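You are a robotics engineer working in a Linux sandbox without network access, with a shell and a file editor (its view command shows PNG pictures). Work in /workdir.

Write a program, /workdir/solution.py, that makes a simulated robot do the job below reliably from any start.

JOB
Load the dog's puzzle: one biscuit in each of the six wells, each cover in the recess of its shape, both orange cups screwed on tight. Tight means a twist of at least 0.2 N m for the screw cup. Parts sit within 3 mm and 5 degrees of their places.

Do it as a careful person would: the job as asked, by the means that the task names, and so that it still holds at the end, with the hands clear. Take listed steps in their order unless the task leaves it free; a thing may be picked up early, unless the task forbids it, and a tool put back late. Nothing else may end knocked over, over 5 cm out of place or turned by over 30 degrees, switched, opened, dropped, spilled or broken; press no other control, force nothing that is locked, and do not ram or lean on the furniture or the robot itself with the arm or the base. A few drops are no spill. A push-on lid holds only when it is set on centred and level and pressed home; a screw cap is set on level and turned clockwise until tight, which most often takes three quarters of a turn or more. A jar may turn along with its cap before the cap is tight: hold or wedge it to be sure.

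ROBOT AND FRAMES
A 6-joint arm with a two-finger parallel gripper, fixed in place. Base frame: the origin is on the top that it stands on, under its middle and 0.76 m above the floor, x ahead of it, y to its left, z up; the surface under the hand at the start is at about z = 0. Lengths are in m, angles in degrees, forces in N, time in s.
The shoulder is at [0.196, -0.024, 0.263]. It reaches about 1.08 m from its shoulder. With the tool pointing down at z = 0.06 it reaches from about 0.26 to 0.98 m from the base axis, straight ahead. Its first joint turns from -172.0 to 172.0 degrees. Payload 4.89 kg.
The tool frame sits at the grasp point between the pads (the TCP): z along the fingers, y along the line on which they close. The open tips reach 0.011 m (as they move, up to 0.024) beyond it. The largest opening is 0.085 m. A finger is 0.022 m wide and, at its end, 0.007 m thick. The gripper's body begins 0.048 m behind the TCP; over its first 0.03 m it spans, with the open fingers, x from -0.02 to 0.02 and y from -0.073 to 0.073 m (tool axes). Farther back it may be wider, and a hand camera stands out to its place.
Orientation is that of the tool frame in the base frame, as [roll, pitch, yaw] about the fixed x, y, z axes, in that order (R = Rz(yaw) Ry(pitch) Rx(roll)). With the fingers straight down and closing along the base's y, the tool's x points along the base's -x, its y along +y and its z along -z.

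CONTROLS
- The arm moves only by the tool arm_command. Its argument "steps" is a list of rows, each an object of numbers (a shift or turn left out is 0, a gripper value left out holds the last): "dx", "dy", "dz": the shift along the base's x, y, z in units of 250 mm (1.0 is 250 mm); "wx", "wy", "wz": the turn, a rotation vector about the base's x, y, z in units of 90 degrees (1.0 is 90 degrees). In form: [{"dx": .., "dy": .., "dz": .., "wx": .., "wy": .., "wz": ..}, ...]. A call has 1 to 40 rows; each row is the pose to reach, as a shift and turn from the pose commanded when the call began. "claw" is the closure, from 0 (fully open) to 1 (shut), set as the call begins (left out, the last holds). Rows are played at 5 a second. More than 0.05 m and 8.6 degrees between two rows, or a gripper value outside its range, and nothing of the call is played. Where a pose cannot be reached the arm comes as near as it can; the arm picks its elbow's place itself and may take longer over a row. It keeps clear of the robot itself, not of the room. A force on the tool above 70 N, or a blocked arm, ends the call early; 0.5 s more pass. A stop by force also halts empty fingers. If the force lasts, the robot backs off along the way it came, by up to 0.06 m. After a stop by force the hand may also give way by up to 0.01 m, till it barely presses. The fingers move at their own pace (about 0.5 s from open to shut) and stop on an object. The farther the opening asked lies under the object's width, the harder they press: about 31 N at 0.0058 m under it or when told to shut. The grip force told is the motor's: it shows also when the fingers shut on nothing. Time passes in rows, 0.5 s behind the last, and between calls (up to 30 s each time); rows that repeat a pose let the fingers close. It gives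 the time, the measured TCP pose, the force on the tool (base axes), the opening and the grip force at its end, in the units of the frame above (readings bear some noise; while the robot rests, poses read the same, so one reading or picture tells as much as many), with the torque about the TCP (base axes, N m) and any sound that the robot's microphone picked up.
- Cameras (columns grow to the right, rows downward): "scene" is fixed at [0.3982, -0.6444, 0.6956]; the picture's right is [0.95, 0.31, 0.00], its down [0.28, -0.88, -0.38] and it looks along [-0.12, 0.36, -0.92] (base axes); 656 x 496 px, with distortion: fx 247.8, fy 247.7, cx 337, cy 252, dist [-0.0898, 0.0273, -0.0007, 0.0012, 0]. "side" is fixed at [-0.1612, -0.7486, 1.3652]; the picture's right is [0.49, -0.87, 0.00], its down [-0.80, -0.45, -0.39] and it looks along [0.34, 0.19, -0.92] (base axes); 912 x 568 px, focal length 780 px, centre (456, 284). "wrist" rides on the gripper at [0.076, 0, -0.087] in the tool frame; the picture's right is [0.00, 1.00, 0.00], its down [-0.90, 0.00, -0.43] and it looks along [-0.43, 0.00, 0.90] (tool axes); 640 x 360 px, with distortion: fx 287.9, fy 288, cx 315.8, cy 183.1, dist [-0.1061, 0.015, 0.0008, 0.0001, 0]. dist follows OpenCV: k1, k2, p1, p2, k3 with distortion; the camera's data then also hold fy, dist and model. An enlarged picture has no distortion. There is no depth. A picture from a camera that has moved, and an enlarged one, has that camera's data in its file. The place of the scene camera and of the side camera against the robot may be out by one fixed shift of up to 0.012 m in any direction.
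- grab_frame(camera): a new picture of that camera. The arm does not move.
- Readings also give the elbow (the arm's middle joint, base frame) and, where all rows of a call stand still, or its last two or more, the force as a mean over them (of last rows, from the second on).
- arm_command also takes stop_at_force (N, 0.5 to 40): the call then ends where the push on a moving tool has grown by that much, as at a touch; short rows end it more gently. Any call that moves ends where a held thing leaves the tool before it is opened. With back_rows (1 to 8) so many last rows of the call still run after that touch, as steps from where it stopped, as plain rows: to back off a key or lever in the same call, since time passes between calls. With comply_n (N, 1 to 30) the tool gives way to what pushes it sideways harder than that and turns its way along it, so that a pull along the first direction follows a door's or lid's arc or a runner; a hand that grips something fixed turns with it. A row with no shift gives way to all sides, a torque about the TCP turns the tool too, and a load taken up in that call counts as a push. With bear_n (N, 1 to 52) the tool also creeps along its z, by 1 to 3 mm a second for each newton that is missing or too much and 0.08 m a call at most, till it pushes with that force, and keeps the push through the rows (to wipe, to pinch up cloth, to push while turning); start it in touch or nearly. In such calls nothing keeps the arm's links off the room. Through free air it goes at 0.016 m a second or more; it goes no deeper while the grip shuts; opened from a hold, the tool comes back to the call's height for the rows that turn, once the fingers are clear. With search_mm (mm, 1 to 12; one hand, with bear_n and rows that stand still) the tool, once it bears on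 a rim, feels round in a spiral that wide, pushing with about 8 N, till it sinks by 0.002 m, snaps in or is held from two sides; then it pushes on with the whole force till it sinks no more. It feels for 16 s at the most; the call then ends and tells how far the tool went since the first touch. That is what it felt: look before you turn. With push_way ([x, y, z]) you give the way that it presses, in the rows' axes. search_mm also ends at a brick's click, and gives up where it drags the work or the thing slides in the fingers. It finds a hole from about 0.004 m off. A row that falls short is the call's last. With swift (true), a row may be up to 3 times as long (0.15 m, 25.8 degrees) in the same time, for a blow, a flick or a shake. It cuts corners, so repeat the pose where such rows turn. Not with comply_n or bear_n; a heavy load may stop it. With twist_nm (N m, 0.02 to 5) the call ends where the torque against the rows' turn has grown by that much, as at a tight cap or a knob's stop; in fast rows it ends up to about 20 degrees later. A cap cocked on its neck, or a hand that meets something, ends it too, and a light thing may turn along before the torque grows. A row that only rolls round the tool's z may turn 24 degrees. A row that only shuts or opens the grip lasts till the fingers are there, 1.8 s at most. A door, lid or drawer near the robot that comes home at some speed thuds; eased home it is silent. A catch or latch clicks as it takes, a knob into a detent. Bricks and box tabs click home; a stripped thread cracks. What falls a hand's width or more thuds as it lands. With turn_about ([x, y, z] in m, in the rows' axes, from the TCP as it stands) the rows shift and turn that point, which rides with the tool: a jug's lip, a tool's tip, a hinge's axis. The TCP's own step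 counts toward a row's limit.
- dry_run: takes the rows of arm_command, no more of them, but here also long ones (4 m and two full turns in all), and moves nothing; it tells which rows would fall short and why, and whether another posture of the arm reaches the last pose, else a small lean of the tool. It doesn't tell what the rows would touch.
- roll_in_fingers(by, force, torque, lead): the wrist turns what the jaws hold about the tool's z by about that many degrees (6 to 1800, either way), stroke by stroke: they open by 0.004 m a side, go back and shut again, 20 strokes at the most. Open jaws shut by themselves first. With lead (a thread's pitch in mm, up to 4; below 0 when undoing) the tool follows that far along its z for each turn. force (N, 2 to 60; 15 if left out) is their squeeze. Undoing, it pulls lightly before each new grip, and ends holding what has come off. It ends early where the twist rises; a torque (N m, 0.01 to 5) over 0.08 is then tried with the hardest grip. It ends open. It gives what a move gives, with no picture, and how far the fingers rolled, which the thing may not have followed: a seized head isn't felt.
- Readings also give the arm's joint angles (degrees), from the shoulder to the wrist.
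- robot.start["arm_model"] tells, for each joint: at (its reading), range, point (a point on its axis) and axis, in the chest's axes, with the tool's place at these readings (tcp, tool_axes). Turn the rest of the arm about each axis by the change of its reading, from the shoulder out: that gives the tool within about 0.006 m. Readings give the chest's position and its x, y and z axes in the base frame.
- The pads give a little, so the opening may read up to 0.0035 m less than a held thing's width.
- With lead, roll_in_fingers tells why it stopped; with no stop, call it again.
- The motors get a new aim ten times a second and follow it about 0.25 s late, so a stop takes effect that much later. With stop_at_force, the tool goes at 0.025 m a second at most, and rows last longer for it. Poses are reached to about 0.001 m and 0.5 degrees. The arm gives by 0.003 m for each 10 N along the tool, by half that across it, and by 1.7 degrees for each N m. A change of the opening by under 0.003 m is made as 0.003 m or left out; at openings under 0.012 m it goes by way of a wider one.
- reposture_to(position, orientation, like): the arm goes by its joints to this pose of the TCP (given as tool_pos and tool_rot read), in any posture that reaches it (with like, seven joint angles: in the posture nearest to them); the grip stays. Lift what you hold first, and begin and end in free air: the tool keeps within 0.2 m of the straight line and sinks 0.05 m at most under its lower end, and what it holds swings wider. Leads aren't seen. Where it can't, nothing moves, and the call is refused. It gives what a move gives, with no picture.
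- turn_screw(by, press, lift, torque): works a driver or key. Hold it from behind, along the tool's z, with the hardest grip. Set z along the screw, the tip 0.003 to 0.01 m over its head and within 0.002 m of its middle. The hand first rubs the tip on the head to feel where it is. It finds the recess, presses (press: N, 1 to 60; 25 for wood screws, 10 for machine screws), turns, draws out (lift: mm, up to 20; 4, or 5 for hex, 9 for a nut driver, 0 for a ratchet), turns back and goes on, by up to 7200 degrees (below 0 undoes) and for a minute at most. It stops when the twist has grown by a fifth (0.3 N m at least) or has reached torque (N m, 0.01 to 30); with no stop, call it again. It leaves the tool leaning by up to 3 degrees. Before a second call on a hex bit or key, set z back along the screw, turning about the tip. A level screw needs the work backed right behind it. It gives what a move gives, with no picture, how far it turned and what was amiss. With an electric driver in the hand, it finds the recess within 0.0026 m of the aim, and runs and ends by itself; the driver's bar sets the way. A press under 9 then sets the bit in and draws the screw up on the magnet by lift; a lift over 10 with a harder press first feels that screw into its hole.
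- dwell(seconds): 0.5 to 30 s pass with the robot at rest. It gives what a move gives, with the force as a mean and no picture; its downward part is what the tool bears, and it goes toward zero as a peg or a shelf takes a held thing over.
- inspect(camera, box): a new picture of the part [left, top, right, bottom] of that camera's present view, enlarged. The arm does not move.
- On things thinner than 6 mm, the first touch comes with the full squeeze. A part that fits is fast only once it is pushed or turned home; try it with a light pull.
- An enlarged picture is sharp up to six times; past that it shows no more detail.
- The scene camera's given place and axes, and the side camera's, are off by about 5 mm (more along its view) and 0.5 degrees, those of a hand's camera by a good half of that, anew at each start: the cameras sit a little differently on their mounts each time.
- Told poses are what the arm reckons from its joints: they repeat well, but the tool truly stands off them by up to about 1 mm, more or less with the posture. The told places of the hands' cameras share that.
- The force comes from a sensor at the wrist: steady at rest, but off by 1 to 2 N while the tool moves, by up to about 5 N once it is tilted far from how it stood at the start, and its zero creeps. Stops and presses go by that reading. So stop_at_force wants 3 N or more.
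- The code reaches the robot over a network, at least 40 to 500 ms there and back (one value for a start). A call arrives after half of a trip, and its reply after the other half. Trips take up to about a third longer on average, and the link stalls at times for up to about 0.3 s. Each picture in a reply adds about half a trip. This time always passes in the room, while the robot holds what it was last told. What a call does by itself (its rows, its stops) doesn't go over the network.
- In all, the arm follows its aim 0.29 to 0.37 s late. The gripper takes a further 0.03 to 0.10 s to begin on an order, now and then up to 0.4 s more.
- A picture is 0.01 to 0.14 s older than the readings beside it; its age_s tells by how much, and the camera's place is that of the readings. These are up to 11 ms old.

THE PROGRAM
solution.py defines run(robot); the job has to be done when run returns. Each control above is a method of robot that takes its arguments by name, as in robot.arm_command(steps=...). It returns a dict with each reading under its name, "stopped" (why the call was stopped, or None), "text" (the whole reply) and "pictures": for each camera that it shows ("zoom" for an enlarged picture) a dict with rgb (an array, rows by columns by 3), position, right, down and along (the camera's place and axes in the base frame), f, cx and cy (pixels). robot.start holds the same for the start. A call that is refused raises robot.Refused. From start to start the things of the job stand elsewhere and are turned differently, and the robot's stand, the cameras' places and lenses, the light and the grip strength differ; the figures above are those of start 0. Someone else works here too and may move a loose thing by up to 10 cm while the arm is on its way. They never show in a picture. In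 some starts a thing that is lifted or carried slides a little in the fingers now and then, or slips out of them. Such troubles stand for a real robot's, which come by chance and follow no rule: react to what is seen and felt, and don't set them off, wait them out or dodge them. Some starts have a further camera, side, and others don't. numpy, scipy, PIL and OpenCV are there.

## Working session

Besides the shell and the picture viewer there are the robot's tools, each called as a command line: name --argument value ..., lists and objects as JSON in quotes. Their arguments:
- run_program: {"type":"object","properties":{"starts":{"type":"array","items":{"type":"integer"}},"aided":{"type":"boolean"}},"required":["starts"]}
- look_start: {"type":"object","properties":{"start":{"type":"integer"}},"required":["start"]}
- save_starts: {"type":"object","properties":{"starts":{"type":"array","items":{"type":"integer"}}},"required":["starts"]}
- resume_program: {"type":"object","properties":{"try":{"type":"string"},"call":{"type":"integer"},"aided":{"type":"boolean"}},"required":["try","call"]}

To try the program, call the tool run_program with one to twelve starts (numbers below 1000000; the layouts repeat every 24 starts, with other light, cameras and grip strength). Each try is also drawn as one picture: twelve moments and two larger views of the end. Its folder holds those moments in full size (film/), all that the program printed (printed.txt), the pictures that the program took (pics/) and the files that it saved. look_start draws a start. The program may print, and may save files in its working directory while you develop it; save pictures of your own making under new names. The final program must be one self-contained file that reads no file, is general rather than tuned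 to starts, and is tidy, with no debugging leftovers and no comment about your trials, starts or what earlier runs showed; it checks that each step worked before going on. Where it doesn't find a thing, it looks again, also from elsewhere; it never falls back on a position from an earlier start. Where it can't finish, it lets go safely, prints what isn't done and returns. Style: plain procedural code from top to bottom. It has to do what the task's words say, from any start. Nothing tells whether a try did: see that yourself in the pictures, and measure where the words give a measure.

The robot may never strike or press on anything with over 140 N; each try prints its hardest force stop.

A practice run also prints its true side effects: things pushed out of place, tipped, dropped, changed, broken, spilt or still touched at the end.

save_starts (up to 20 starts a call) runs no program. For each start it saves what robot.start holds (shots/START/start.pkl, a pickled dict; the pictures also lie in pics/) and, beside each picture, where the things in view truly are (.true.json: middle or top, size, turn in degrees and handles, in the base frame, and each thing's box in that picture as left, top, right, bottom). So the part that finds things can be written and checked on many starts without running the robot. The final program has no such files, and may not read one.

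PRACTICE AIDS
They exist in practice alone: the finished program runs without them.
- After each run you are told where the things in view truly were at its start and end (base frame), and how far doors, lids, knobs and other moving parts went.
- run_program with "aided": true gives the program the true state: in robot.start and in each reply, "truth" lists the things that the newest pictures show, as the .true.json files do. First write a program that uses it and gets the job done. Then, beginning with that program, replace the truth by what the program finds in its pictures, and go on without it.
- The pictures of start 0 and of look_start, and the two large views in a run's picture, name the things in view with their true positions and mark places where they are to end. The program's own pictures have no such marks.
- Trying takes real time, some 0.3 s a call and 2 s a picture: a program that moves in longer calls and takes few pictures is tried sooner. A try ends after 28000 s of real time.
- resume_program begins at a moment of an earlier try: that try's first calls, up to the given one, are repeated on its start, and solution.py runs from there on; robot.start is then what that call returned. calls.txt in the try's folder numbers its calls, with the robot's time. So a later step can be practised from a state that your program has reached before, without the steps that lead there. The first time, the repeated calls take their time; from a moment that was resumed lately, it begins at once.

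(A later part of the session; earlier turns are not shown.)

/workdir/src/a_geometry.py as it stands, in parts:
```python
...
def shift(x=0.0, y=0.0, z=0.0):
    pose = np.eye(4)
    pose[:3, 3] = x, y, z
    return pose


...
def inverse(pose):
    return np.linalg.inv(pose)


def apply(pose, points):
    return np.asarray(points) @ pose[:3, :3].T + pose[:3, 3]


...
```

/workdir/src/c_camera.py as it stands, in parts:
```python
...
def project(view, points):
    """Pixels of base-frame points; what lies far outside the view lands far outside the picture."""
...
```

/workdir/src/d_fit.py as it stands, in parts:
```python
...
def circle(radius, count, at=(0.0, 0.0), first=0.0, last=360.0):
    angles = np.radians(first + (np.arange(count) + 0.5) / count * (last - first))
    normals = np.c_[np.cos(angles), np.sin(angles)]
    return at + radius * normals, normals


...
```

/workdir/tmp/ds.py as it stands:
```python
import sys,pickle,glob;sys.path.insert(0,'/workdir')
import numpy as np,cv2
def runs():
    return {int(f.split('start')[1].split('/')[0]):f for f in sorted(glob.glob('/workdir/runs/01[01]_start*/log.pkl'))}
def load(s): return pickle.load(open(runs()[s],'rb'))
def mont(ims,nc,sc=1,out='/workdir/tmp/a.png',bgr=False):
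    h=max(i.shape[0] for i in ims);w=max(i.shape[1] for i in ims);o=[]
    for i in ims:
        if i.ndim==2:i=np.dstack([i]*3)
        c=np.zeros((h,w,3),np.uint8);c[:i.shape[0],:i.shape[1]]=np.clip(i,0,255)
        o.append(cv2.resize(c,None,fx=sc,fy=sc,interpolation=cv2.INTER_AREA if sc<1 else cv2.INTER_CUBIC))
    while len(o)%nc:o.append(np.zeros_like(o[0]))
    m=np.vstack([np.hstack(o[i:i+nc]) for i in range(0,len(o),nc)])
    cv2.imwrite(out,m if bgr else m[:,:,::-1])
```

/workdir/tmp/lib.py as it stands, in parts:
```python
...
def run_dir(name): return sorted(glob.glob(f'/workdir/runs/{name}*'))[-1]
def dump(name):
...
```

```bash
cd /workdir; cat tmp/lib.py; cat tmp/q17.py; ls shots | head -40
```

```text
import sys,glob,types,pickle,json,os,time
from ds import *
src=''.join(open(f).read() for f in sorted(glob.glob('/workdir/src/[a-y]_*.py')))
exec(compile(src,'sol','exec'),globals())
np.set_printoptions(precision=2,suppress=True,linewidth=200)
def run_dir(name): return sorted(glob.glob(f'/workdir/runs/{name}*'))[-1]
def dump(name):
    d=run_dir(name); D=pickle.load(open(d+'/dump.pkl','rb'))
    P=[f for f in sorted(glob.glob(d+'/pics/*.png'),key=lambda f:int(os.path.basename(f).split('_')[0])) if 'wrist' in f or 'zoom' in f]
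    js=[json.load(open(f[:-4]+'.json')) for f in P]
    k=0
    for e in D:
        for j in range(k,len(P)):
            c=js[j]; c=c.get('camera',c) if isinstance(c.get('camera'),dict) else c
            if np.allclose(c['position'],e['pic']['position'],atol=2e-4) and abs(c['f']-e['pic']['f'])<1: e['file']=P[j];k=j+1;break
    return D
def restore(e,start=None):
    vars(W).update(random=np.random.default_rng(0),mount_error=e['he'],puzzle=e['puzzle'],card=e['card'],props=dict(e['props']),prop_scores={},white=e['white'],
       parts=[SimpleNamespace(kind=k,pose=p,score=s,well=w,misses=[]) for k,p,s,w in e['parts']],held=None,unsure_at=None,strays=0,puzzle_home=None,opening=e['opening'],reading=e['tool'],tool=e['tool'],mountings=[],grip=e['grip'])
    if not hasattr(W,'arm'): W.arm=arm_measures(pickle.load(open('/workdir/shots/0/start.pkl','rb')))
    if e['held']: W.held=min((p for p in W.parts if p.kind==e['held']),key=lambda p:(p.well is not None,-p.score))
    rgb=cv2.imread(e['file'])[:,:,::-1].copy()
    v=make_view({**e['pic'],'rgb':rgb});v.rgb=rgb;return v
def draw(v,model,pose,im=None,col=(255,0,255),screens=[]):
    im=v.rgb.copy() if im is None else im
    e=unhidden(EDGES[model],pose,v,screens);p=apply(pose,e[:,:3]);n=e[:,3:6]@pose[:3,:3].T
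    for q in project(v,p[facing_right(e,p,n,v)]):cv2.circle(im,(int(q[0]*8),int(q[1]*8)),12,col,-1,cv2.LINE_AA,3)
    return im
def yaw_of(p):return np.degrees(np.arctan2(p[1,0],p[0,0]))
def wrap(a,p=360):return (a+p/2)%p-p/2
def fp(x): return f"<{x[0,3]*1e3:.1f} {x[1,3]*1e3:.1f} {x[2,3]*1e3:.1f} y{yaw_of(x):.1f} t{min(tilt_of(x),180-tilt_of(x)):.1f}>"
from lib import *
def kind_of(t): return {'bone biscuit':'biscuit','screw cup':'cup'}.get(t['name'],t['name'].split()[0])
B=lambda t:t['name']=='bone biscuit' and 80<t['tilt']<100 and t['centre'][2]<0.0125
C=lambda t:'cover' in t['name'] and 'board' not in t['name'] and t.get('tilt',0)>35
U=lambda t:t['name']=='screw cup' and t['tilt']>35
for name in ('038_start203','030_start49','030_start48','030_start53','030_start54','030_start59','036_start173'):
    D=dump(name); res={}
    for e in D:
        if 'file' not in e or e['white'] is None or e['held']: continue
        for t in e['truth'] or []:
            if not (B(t) or C(t) or U(t)): continue
            k=kind_of(t); key=(k,t['tilt']); r=res.setdefault(key,[])
            if len(r)>9: continue
            v=restore(e); c=np.array(t['centre']); q=project(v,c); d=np.linalg.norm(c-v.camera[:3,3])
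            if not (d<0.45 and in_picture(v,q,25) and not hidden(c[None],v.camera[:3,3],v.hand+card_solids(),0.01)[0]): continue
            if v.focal[0]>400:
                p=SimpleNamespace(kind=k,pose=shift(c[0],c[1],ground_under(c)),score=.5,misses=[],well=None)
                near=[x for x in parts_in(v,k,c,0.05)]
                if near: p.pose=near[0].pose
                r.append(f'close:{measure_part(p,[v])}')
            else:
                P=[p for p in parts_in(v,k,c,0.1) if np.linalg.norm((p.pose[:3,3]-c)[:2])<0.035]
                r.append(f"{d:.2f}:"+(f"{max(p.score for p in P):.2f}" if P else '-'))
    for key,r in res.items(): print(name,key,*r)
0
1
10
11
12
13
14
15
16
17
18
19
2
20
21
22
23
3
4
5
6
7
8
9
```

```bash
cd /workdir; grep -nE 'FAILED|!!|PRESS|END|survey' runs/038_start203/log.txt | cut -c1-220 | tail -60
```

```text
589:    -> survey True
590:   [852s #376] survey [509.5 344.1   0.4] 0.2
592:    -> survey False
593:   [852s #376] survey [509.5 344.1   0.4] 0.2
595:    -> survey False
596:   [852s #376] survey [707.5 751.6   1.6] 0.2
599:    -> survey True
606:   [860s #380] survey [191.9 123.4   0. ] 0.36
609:    -> survey True
610:   [873s #384] survey [ 89.2 409.9   0.4] 0.2
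612:    -> survey False
613:   [873s #384] survey [ 89.2 409.9   0.4] 0.2
615:    -> survey False
616:   [873s #384] survey [-18.2 266.9   1.6] 0.2
618:    -> survey False
619:   [873s #384] survey [-18.2 266.9   1.6] 0.2
621:    -> survey False
622:   [873s #384] survey [1079.3  431.5    0. ] 0.36
625:    -> survey True
626:   [886s #387] survey [ 292.7 -337.4    0. ] 0.36
629:    -> survey True
630:   [902s #391] survey [817.1 385.    0. ] 0.25
633:    -> survey True
634:   [916s #395] survey [345.2 -76.3   0. ] 0.25
637:    -> survey True
638:   [929s #399] survey [581.1 154.3   0. ] 0.25
641:    -> survey True
642:   [936s #402] survey [935.5 221.    0. ] 0.25
645:    -> survey True
646:   [946s #405] survey [ 506.4 -198.4    0. ] 0.25
649:    -> survey True
650:   [958s #409] survey [833.  540.4   0. ] 0.25
653:    -> survey True
654:   [971s #413] survey [189.4 -88.7   0. ] 0.25
657:    -> survey True
658:   [988s #417] survey [776.9 -45.9   0. ] 0.25
661:    -> survey True
662:   [999s #421] survey [620.9 542.8   0. ] 0.25
665:    -> survey True
666:   [1007s #424] survey [191.9 123.4   0. ] 0.25
671:    -> survey True
672:   [1020s #430] survey [1079.3  431.5    0. ] 0.25
674:    -> survey False
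675:   [1020s #430] survey [ 292.7 -337.4    0. ] 0.25
678:    -> survey True
679:   FAILED take no loose biscuit was found
682:   [1027s #433] survey [654.2 378.7   0.3] 0.2
685:    -> survey True
737:   [1089s #466] survey [817.4 194.2   0.1] 0.2
740:    -> survey True
776:   [1133s #491] survey [832.7 477.2  10.1] 0.2
779:    -> survey True
808:  !! #510 arm_command tool_pos: [0.6724, 0.1853, 0.0639] mean force: [-0.74, -0.4, 6.87] moment: [0.21, -0.03, 0.02] opening: 0.0173 grasp_force: 13.9 the tool went since the first touch: [0.0003, 0.0012, -0.0038] st
816:   [1194s #517] survey [760.5 405.3  10. ] 0.2
819:    -> survey True
850:  !! #541 roll_in_fingers tool_pos: [0.5472, 0.1874, 0.0604] mean force: [-0.93, -0.35, -0.2] moment: [0.02, -0.06, -0.03] opening: 0.0733 grasp_force: 0.0 stops so far: 1, the hardest at 74 N fingers rolled: 476.0 s
867:   [1302s #554] survey [738.4 317.2  10. ] 0.2
870:    -> survey True
901:  !! #578 roll_in_fingers tool_pos: [0.6101, 0.1239, 0.0613] mean force: [-1.2, 0.03, 0.02] moment: [-0.04, -0.21, -0.01] opening: 0.0733 grasp_force: 0.0 stops so far: 1, the hardest at 74 N fingers rolled: 524.0 st
915: END robot 1413.8 real 2285 cpu 205 calls 591 pics 163
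```

```bash
cd /workdir; sed -n 545,680p runs/038_start203/log.txt | cut -c1-260; cat runs/038_start203/printed.txt | head -30
```

```text
    -> survey True
   [777s #348] survey [935.5 221.    0. ] 0.36
    look_at True [  12.7    0.8    0.2  -15.7  -14.4 -123.4]
    note_parts rou(819,192 0.72) squ(905,404 0.67) cup(758,408 0.83) hex(831,478 0.80) cup(740,316 0.78) pen(649,385 0.71) bis(1141,786 0.31)
    -> survey True
   [784s #351] survey [ 506.4 -198.4    0. ] 0.36
    look_at True [-26.4   0.5   0.3  -0.6 -15.  -92.5]
    note_parts bis(384,-268 0.50) cup(758,408 0.83) hex(831,478 0.80) cup(740,316 0.78) rou(819,192 0.72) pen(649,385 0.71) squ(905,404 0.67) bis(1141,786 0.31)
    -> survey True
   [793s #354] survey [ 383.8 -268.1    0.4] 0.2
    look_at True [-42.4   0.4   0.1  -0.8 -15.  -92.9]
    note_parts bis(375,-268 0.32) cup(758,408 0.83) hex(831,478 0.80) cup(740,316 0.78) rou(819,192 0.72) pen(649,385 0.71) squ(905,404 0.67) bis(1141,786 0.31)
    -> survey True
    search biscuit (v358) (<386.9 -266.3 6.8 y100.5 t28.8>,0.1547)
    refine biscuit (<385.3 -266.7 5.6 y100.7 t18.2>,0.3235)
    search biscuit (v358) (<381.8 -268.1 0.0 y100.9 t0.0>,0.1653)
    refine biscuit (<381.8 -268.0 0.0 y100.7 t0.0>,0.2647)
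    refine biscuit (<385.3 -266.8 5.6 y100.8 t18.2>,0.3235)
   measure_part False
   [799s #358] survey [833.  540.4   0. ] 0.36
    look_at True [  33.6    0.9    0.2  -15.7  -14.5 -123.4]
    note_parts cup(737,316 0.82) hex(832,477 0.82) cup(756,407 0.79) pen(649,382 0.76) squ(903,404 0.74) bis(1144,791 0.31) rou(819,192 0.72)
    -> survey True
   [813s #362] survey [189.4 -88.7   0. ] 0.36
    look_at True [-41.3   0.1   0.3  -2.  -15.2 -97. ]
    note_parts bis(389,-269 0.51) cup(737,316 0.82) hex(832,477 0.82) cup(756,407 0.79) pen(649,382 0.76) squ(903,404 0.74) rou(819,192 0.72) bis(1144,791 0.31)
    -> survey True
   [830s #366] survey [ 388.7 -269.2    3.1] 0.2
    look_at True [-42.1   0.4   0.1  -0.7 -15.  -92.9]
    note_parts bis(372,-267 0.33) cup(737,316 0.82) hex(832,477 0.82) cup(756,407 0.79) pen(649,382 0.76) squ(903,404 0.74) rou(819,192 0.72) bis(1144,791 0.31)
    -> survey True
    search biscuit (v370) (<371.8 -267.7 2.0 y100.2 t44.1>,0.2069)
    refine biscuit (<372.1 -267.8 5.9 y100.7 t44.4>,0.2647)
    search biscuit (v370) (<381.6 -267.6 0.0 y117.1 t0.0>,0.136)
    refine biscuit (<381.5 -267.6 0.0 y116.6 t0.0>,0.2794)
    refine biscuit (<381.5 -267.6 0.0 y116.6 t0.0>,0.2794)
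   measure_part False
   [835s #370] survey [776.9 -45.9   0. ] 0.36
    look_at True [ -5.3   0.7   0.3  -0.4 -15.  -91.7]
    note_parts cup(737,316 0.82) hex(832,477 0.82) cup(756,407 0.79) pen(649,382 0.76) squ(903,404 0.74) rou(819,192 0.72) bis(1144,791 0.31)
    -> survey True
   [844s #373] survey [620.9 542.8   0. ] 0.36
    look_at True [ 42.6   0.8   0.3  -0.4 -15.  -91.6]
    note_parts bis(509,344 0.44) bis(707,752 0.30) cup(737,316 0.82) hex(832,477 0.82) cup(756,407 0.79) pen(649,382 0.76) squ(903,404 0.74) rou(819,192 0.72) bis(1144,791 0.31)
    -> survey True
   [852s #376] survey [509.5 344.1   0.4] 0.2
    look_at False [ 42.5   0.8   0.3  -0.5 -14.9 -91.7]
    -> survey False
   [852s #376] survey [509.5 344.1   0.4] 0.2
    look_at False [ 42.5   0.8   0.3  -0.5 -14.9 -91.7]
    -> survey False
   [852s #376] survey [707.5 751.6   1.6] 0.2
    look_at True [  41.3    0.9    0.1  -14.9    2.1 -157.7]
    note_parts cup(737,316 0.82) hex(832,477 0.82) cup(756,407 0.79) pen(649,382 0.76) squ(903,404 0.74) rou(819,192 0.72) bis(509,344 0.44) bis(1144,791 0.31)
    -> survey True
    search biscuit (v380) (<707.4 751.2 3.4 y128.4 t35.5>,0.05342)
    refine biscuit (<708.5 751.2 4.2 y127.0 t34.0>,0.1471)
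    search biscuit (v380) (<714.7 748.9 0.0 y126.4 t0.0>,0.06181)
    refine biscuit (<715.6 749.8 0.0 y124.8 t0.0>,0.1471)
    refine biscuit (<716.0 749.6 0.0 y124.5 t0.0>,0.1471)
   measure_part False
   [860s #380] survey [191.9 123.4   0. ] 0.36
    look_at True [ 16.    0.2   0.3  13.4  -6.8 -26.3]
    note_parts bis(89,410 0.34) bis(-18,267 0.31) cup(737,316 0.82) hex(832,477 0.82) cup(756,407 0.79) pen(649,382 0.76) squ(903,404 0.74) rou(819,192 0.72) bis(509,344 0.44) bis(1144,791 0.31)
    -> survey True
   [873s #384] survey [ 89.2 409.9   0.4] 0.2
    look_at False [ 16.4   0.2   0.3  13.7  -6.8 -25.9]
    -> survey False
   [873s #384] survey [ 89.2 409.9   0.4] 0.2
    look_at False [ 16.4   0.2   0.3  13.7  -6.8 -25.9]
    -> survey False
   [873s #384] survey [-18.2 266.9   1.6] 0.2
    look_at False [ 16.4   0.2   0.3  13.7  -6.8 -25.9]
    -> survey False
   [873s #384] survey [-18.2 266.9   1.6] 0.2
    look_at False [ 16.4   0.2   0.3  13.7  -6.8 -25.9]
    -> survey False
   [873s #384] survey [1079.3  431.5    0. ] 0.36
    look_at True [  13.5    1.     0.2  -29.7    4.7 -158.2]
    note_parts cup(737,316 0.82) hex(832,477 0.82) cup(756,407 0.79) pen(649,382 0.76) squ(903,404 0.74) rou(819,192 0.72) bis(509,344 0.44) bis(89,410 0.34) bis(1144,791 0.31) bis(-18,267 0.31)
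    -> survey True
   [886s #387] survey [ 292.7 -337.4    0. ] 0.36
    look_at True [-58.3   0.4   0.3  -0.8 -15.  -93. ]
    note_parts bis(379,-265 0.55) cup(737,316 0.82) hex(832,477 0.82) cup(756,407 0.79) pen(649,382 0.76) squ(903,404 0.74) rou(819,192 0.72) bis(509,344 0.44) bis(89,410 0.34) bis(1144,791 0.31) bis(-18,267 0.31)
    -> survey True
   [902s #391] survey [817.1 385.    0. ] 0.25
    look_at True [ 25.6   0.8   0.1  -0.4 -15.  -91.4]
    note_parts cup(757,409 0.84) cup(737,317 0.83) hex(830,478 0.80) squ(904,404 0.75) pen(647,386 0.48) rou(819,192 0.72) bis(379,-265 0.55) bis(509,344 0.44) bis(89,410 0.34) bis(1144,791 0.31) bis(-18,267 0.31)
    -> survey True
   [916s #395] survey [345.2 -76.3   0. ] 0.25
    look_at True [-19.    0.3   0.1  -1.1 -15.  -94.2]
    note_parts cup(757,409 0.84) cup(737,317 0.83) hex(830,478 0.80) squ(904,404 0.75) rou(819,192 0.72) bis(379,-265 0.55) pen(647,386 0.48) bis(509,344 0.44) bis(89,410 0.34) bis(1144,791 0.31) bis(-18,267 0.31)
    -> survey True
   [929s #399] survey [581.1 154.3   0. ] 0.25
    look_at True [ 14.3   0.5   0.1  -0.6 -15.  -92.2]
    note_parts cup(739,317 0.69) rou(818,194 0.62) cup(757,409 0.84) hex(830,478 0.80) squ(904,404 0.75) bis(379,-265 0.55) pen(647,386 0.48) bis(509,344 0.44) bis(89,410 0.34) bis(1144,791 0.31) bis(-18,267 0.31)
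    -> survey True
   [936s #402] survey [935.5 221.    0. ] 0.25
    look_at True [-1.5  0.9  0.1  4.1 14.4 73.8]
    note_parts rou(815,196 0.73) cup(757,409 0.84) hex(830,478 0.80) squ(904,404 0.75) cup(739,317 0.69) bis(379,-265 0.55) pen(647,386 0.48) bis(509,344 0.44) bis(89,410 0.34) bis(1144,791 0.31) bis(-18,267 0.31)
    -> survey True
   [946s #405] survey [ 506.4 -198.4    0. ] 0.25
    look_at True [-52.5   0.5   0.1   7.3  13.1  60.6]
    note_parts cup(757,409 0.84) hex(830,478 0.80) squ(904,404 0.75) rou(815,196 0.73) cup(739,317 0.69) bis(379,-265 0.55) pen(647,386 0.48) bis(509,344 0.44) bis(89,410 0.34) bis(1144,791 0.31) bis(-18,267 0.31)
    -> survey True
   [958s #409] survey [833.  540.4   0. ] 0.25
    look_at True [ 18.3   0.9   0.1 -10.4  18.6 105. ]
    note_parts hex(830,476 0.80) cup(757,409 0.84) squ(904,404 0.75) rou(815,196 0.73) cup(739,317 0.69) bis(379,-265 0.55) pen(647,386 0.48) bis(509,344 0.44) bis(89,410 0.34) bis(1144,791 0.31) bis(-18,267 0.31)
    -> survey True
   [971s #413] survey [189.4 -88.7   0. ] 0.25
    look_at True [-64.1   0.2   0.1  13.1  -7.4 -28.9]
    note_parts cup(757,409 0.84) hex(830,476 0.80) squ(904,404 0.75) rou(815,196 0.73) cup(739,317 0.69) bis(379,-265 0.55) pen(647,386 0.48) bis(509,344 0.44) bis(89,410 0.34) bis(1144,791 0.31) bis(-18,267 0.31)
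    -> survey True
   [988s #417] survey [776.9 -45.9   0. ] 0.25
    look_at True [-12.9   0.8   0.1  14.8  -2.4  -9. ]
    note_parts rou(816,194 0.58) cup(757,409 0.84) hex(830,476 0.80) squ(904,404 0.75) cup(739,317 0.69) bis(379,-265 0.55) pen(647,386 0.48) bis(509,344 0.44) bis(89,410 0.34) bis(1144,791 0.31) bis(-18,267 0.31)
    -> survey True
   [999s #421] survey [620.9 542.8   0. ] 0.25
    look_at True [35.4  0.8  0.1 14.8 -2.2 -8.3]
    note_parts cup(761,405 0.82) cup(739,315 0.77) pen(654,379 0.70) hex(833,477 0.61) squ(904,404 0.75) rou(816,194 0.58) bis(379,-265 0.55) bis(509,344 0.44) bis(89,410 0.34) bis(1144,791 0.31) bis(-18,267 0.31)
    -> survey True
   [1007s #424] survey [191.9 123.4   0. ] 0.25
     dry: would fall short: row 23, 24 (row 23: the arm would meet the robot's body; short by 0.012 m and 2.0 degrees; no clear posture reac
     dry: would fall short: row 23, 24 (row 23: the arm would meet the robot's body; short by 0.012 m and 1.0 degrees; no clear posture reac
    look_at True [-3.8  0.2  0.1 21.2 -0.7 13.2]
    note_parts cup(761,405 0.82) cup(739,315 0.77) squ(904,404 0.75) pen(654,379 0.70) hex(833,477 0.61) rou(816,194 0.58) bis(379,-265 0.55) bis(509,344 0.44) bis(89,410 0.34) bis(1144,791 0.31) bis(-18,267 0.31)
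    -> survey True
   [1020s #430] survey [1079.3  431.5    0. ] 0.25
    look_at False [-3.4  0.2  0.1 21.2 -0.7 13.5]
    -> survey False
   [1020s #430] survey [ 292.7 -337.4    0. ] 0.25
    look_at True [-70.3   0.4   0.1  14.5  -3.8 -14.3]
    note_parts bis(388,-263 0.41) cup(761,405 0.82) cup(739,315 0.77) squ(904,404 0.75) pen(654,379 0.70) hex(833,477 0.61) rou(816,194 0.58) bis(509,344 0.44) bis(89,410 0.34) bis(1144,791 0.31) bis(-18,267 0.31)
    -> survey True
   FAILED take no loose biscuit was found
 [1027s #433] fit_cover pentagon
At the round well: the biscuit slipped out of the fingers.
At the square well: the biscuit slipped out of the fingers.
At the square well: no loose biscuit was found.
At the square well: the hand met something hard.
At the square well: no loose biscuit was found.
Not done: the biscuit of the square well.
Not done: the cover of the square well.
```

```bash
cd /workdir; cat > tmp/q18.py <<'E'
from lib import *
import json,glob
for s in range(24):
    T={}
    for f in glob.glob(f'/workdir/shots/{s}/pics/*.true.json'):
        j=json.load(open(f)); j=j if isinstance(j,list) else j.get('things',j)
        for i,t in enumerate(j): T[(t['name'],tuple(np.round(t.get('centre',t.get('top',[0,0,0])),3)))]=t
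    T=list(T.values())
    if s==0:
        for t in T: print({k:v for k,v in t.items() if k!='box'})
    pz=next(t for t in T if t['name']=='dog puzzle'); lf=[t for t in T if t['name']=='leaflet']
    if not lf: print(s,'no leaflet'); continue
    lf=lf[0]; c=np.array(pz['centre'][:2]); l=np.array(lf['centre'][:2])
    a=np.radians(lf['yaw']); 
    axes=[np.array([np.cos(a+k*np.pi/2),np.sin(a+k*np.pi/2)]) for k in range(4)]
    y=max(axes,key=lambda v:v@(l-c)); x=np.array([y[1],-y[0]])
    loc=lambda t:np.array([(np.array(t['centre'][:2])-c)@x,(np.array(t['centre'][:2])-c)@y])
    P=np.array([loc(t) for t in T if t['name'] in('bone biscuit','screw cup') or ('cover' in t['name'] and 'board' not in t['name'])])
    print(s,'x',P[:,0].min().round(2),P[:,0].max().round(2),'y',P[:,1].min().round(2),P[:,1].max().round(2),'card',loc(lf).round(2),'base',np.round([-c@x,-c@y],2),
      [(t['name'],*loc(t).round(2).tolist()) for t in T if t['name'] not in('bone biscuit','screw cup','dog puzzle','leaflet') and 'cover' not in t['name'] and 'board' not in t['name']][:9] if s<4 else '')
E
cd tmp; python q18.py | cut -c1-400
```

```text
{'name': 'dog puzzle', 'centre': [0.329, -0.508, 0.024], 'size': [0.28, 0.195, 0.048], 'yaw': -85.0, 'tilt': 0, 'foot_top_z': [0.0, 0.048]}
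{'name': 'bone biscuit', 'centre': [0.331, -0.182, 0.016], 'size': [0.041, 0.022, 0.012], 'yaw': 133.0, 'tilt': 0, 'foot_top_z': [0.01, 0.022]}
{'name': 'bone biscuit', 'centre': [0.204, -0.285, 0.006], 'size': [0.041, 0.022, 0.012], 'yaw': -162.0, 'tilt': 0, 'foot_top_z': [0.0, 0.012]}
{'name': 'bone biscuit', 'centre': [0.41, -0.092, 0.016], 'size': [0.041, 0.022, 0.012], 'yaw': -1.0, 'tilt': 0, 'foot_top_z': [0.01, 0.022]}
{'name': 'bone biscuit', 'centre': [0.229, -0.089, 0.011], 'size': [0.041, 0.022, 0.012], 'yaw': -92.0, 'tilt': 36, 'foot_top_z': [0.0, 0.022]}
{'name': 'bone biscuit', 'centre': [0.232, -0.166, 0.015], 'size': [0.041, 0.022, 0.012], 'yaw': 57.0, 'tilt': 31, 'foot_top_z': [-0.001, 0.03]}
{'name': 'bone biscuit', 'centre': [0.285, -0.239, 0.016], 'size': [0.041, 0.022, 0.012], 'yaw': 74.0, 'tilt': 0, 'foot_top_z': [0.01, 0.022]}
{'name': 'square cover', 'centre': [0.298, -0.925, 0.026], 'size': [0.056, 0.056, 0.031], 'yaw': -90.0, 'tilt': 0, 'foot_top_z': [0.01, 0.041]}
{'name': 'pentagon cover', 'centre': [0.323, -0.714, 0.026], 'size': [0.066, 0.063, 0.031], 'yaw': -8.0, 'tilt': 0, 'foot_top_z': [0.01, 0.041]}
{'name': 'round cover', 'centre': [0.319, -0.802, 0.026], 'size': [0.06, 0.06, 0.031], 'yaw': -172.0, 'tilt': 0, 'foot_top_z': [0.01, 0.041]}
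{'name': 'hexagon cover', 'centre': [0.402, -0.925, 0.026], 'size': [0.066, 0.057, 0.031], 'yaw': -90.0, 'tilt': 0, 'foot_top_z': [0.01, 0.041]}
{'name': 'screw cup', 'centre': [0.208, -0.767, 0.012], 'size': [0.059, 0.059, 0.023], 'yaw': -128.0, 'tilt': 0, 'foot_top_z': [0.0, 0.023]}
{'name': 'screw cup', 'centre': [0.402, -0.825, 0.022], 'size': [0.059, 0.059, 0.023], 'yaw': -90.0, 'tilt': 0, 'foot_top_z': [0.01, 0.033]}
{'name': 'cover board', 'centre': [0.35, -0.825, 0.005], 'size': [0.3, 0.21, 0.01], 'yaw': -90.0, 'tilt': 0, 'foot_top_z': [0.0, 0.01]}
0 no leaflet
1 no leaflet
2 x -0.47 0.41 y -0.15 0.12 card [-0.1   0.25] base [ 0.57 -0.36] [('dinner plate', 0.37, 0.29)]
3 x -0.46 0.42 y -0.12 0.13 card [0.   0.31] base [-0.22 -0.31] []
4 x -0.47 0.41 y -0.04 0.21 card [-0.08  0.34] base [-0.54  0.3 ] 
5 x -0.43 0.41 y -0.05 0.17 card [-0.05  0.36] base [-0.49 -0.28] 
6 x -0.44 0.4 y -0.15 0.14 card [-0.06  0.23] base [-0.53  0.29] 
7 no leaflet
8 no leaflet
9 x -0.46 0.41 y -0.15 0.08 card [-0.05  0.23] base [-0.51  0.37] 
10 no leaflet
11 x -0.47 0.41 y -0.15 0.12 card [-0.01  0.27] base [-0.53  0.29] 
12 no leaflet
13 x -0.46 0.41 y -0.04 0.26 card [-0.13  0.32] base [-0.55  0.38] 
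14 x -0.42 0.41 y -0.15 0.11 card [-0.1   0.28] base [-0.51  0.31] 
15 x -0.43 0.4 y -0.05 0.19 card [-0.04  0.36] base [-0.54  0.43] 
16 x -0.4 0.42 y -0.09 0.11 card [0.01 0.33] base [-0.46  0.36] 
17 x -0.46 0.42 y -0.08 0.26 card [-0.02  0.34] base [-0.53 -0.22] 
18 x -0.46 0.41 y -0.16 0.11 card [0.02 0.26] base [-0.49  0.39] 
19 no leaflet
20 no leaflet
21 no leaflet
22 x -0.48 0.41 y -0.13 0.11 card [0.   0.26] base [-0.52  0.35] 
23 x -0.43 0.41 y -0.03 0.24 card [-0.09  0.37] base [-0.55  0.4 ] 
```

```bash
cd /workdir; cp -r src tmp/src_038; cat tmp/ed.py; cat tmp/x_drop.py; cat > tmp/q19.py <<'E'
from lib import *
ims=[]
for name in ('038_start203','038_start200','038_start201','038_start205','038_start208','038_start197'):
    D=dump(name); e=D[-1]; card=[x['card'] for x in D if x['card'] is not None][12]; pz=e['puzzle']
    d=run_dir(name); fs=sorted(glob.glob(d+'/pics/000_s*.png'))
    f=fs[-1]; c=json.load(open(f[:-4]+'.json')); c=c.get('camera',c) if isinstance(c.get('camera'),dict) else c
    im=cv2.imread(f)[:,:,::-1].copy()
    cam=shift(*c['position']); cam[:3,:3]=np.array([c['right'],c['down'],c['along']]).T
    v=SimpleNamespace(camera=cam,dist=c.get('dist',np.zeros(5)),focal=np.array([c['f'],c.get('fy',c['f'])]),centre=np.array([c['cx'],c['cy']]))
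    x0=apply(inverse(card),pz[:3,3])[0]
    for y,col in ((-0.5,(255,0,0)),(-0.4,(255,255,0)),(0.16,(255,0,0))):
        for q in project(v,apply(card,[[x0+x,y,0] for x in np.arange(-.65,.66,.025)])): cv2.circle(im,(int(q[0]),int(q[1])),2,col,-1)
    for x in (-.65,.65):
        for q in project(v,apply(card,[[x0+x,y,0] for y in np.arange(-.5,.17,.025)])): cv2.circle(im,(int(q[0]),int(q[1])),2,(255,0,0),-1)
    ims.append(cv2.resize(im,(600,420)))
mont(ims,3,1)
E
cd tmp; python q19.py
```

```text
def sub(f,a,b):
    f='/workdir/src/'+[x for x in __import__('os').listdir('/workdir/src') if x.startswith(f+'_')][0]
    s=open(f).read(); assert s.count(a)==1,(f,s.count(a),a); open(f,'w').write(s.replace(a,b))
def subfn(f,name,new):
    import re
    f='/workdir/src/'+[x for x in __import__('os').listdir('/workdir/src') if x.startswith(f+'_')][0]
    s=open(f).read(); i=s.index(f'def {name}('); m=re.search(r'\n\n\n(?=\S)|\n*\Z',s[i:]); 
    open(f,'w').write(s[:i]+new.strip('\n')+s[i+m.start():] if new else s[:i]+s[i+m.end():])

_CAP[0] = 3200
_rng = np.random.default_rng(); _fo = follow; _nd = [0]; _fresh = [False]
_tk = take
def take(kind):
    _tk(kind); _fresh[0] = _nd[0] < 2
    _nd[0] = _nd[0] + 1 if _fresh[0] else 0
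def follow(poses, **o):
    poses = list(poses)
    if W.held is not None and _fresh[0] and _stack and _stack[-1] == "line_up" and len(poses) > 3:
        _fresh[0] = False
        k = int(_rng.integers(1, len(poses)))
        _fo(poses[:k]); kind = W.held.kind; at = W.tool @ W.grip
        rest = (poses[k:k + 4] + [poses[-1]] * 3)[:4]
        let_fall()
        r = W.robot.arm_command(steps=rows_through(rest), claw=claw_for(W.opening + 0.012))
        note(r, rest[-1]); W.unsure_at = (W.tool @ W.grip)[:3, 3] * [1, 1, 0]
        _w("DROP", kind, _f(at), _f(inverse(W.puzzle) @ at))
        raise Failed(f"(test) dropped {kind}")
    return _fo(poses, **o)
def twist_tight():
    return True
_rc = roll_cup
def screw_cup(neck):
    take("cup"); cup = W.held
    lower_into(lambda: [well_pose(neck, NECK_TOP - 0.008) @ turn(z=yaw) @ inverse(W.grip) for yaw in range(0, 360, 30)], 0.005)
    cup.well = neck; release()
```

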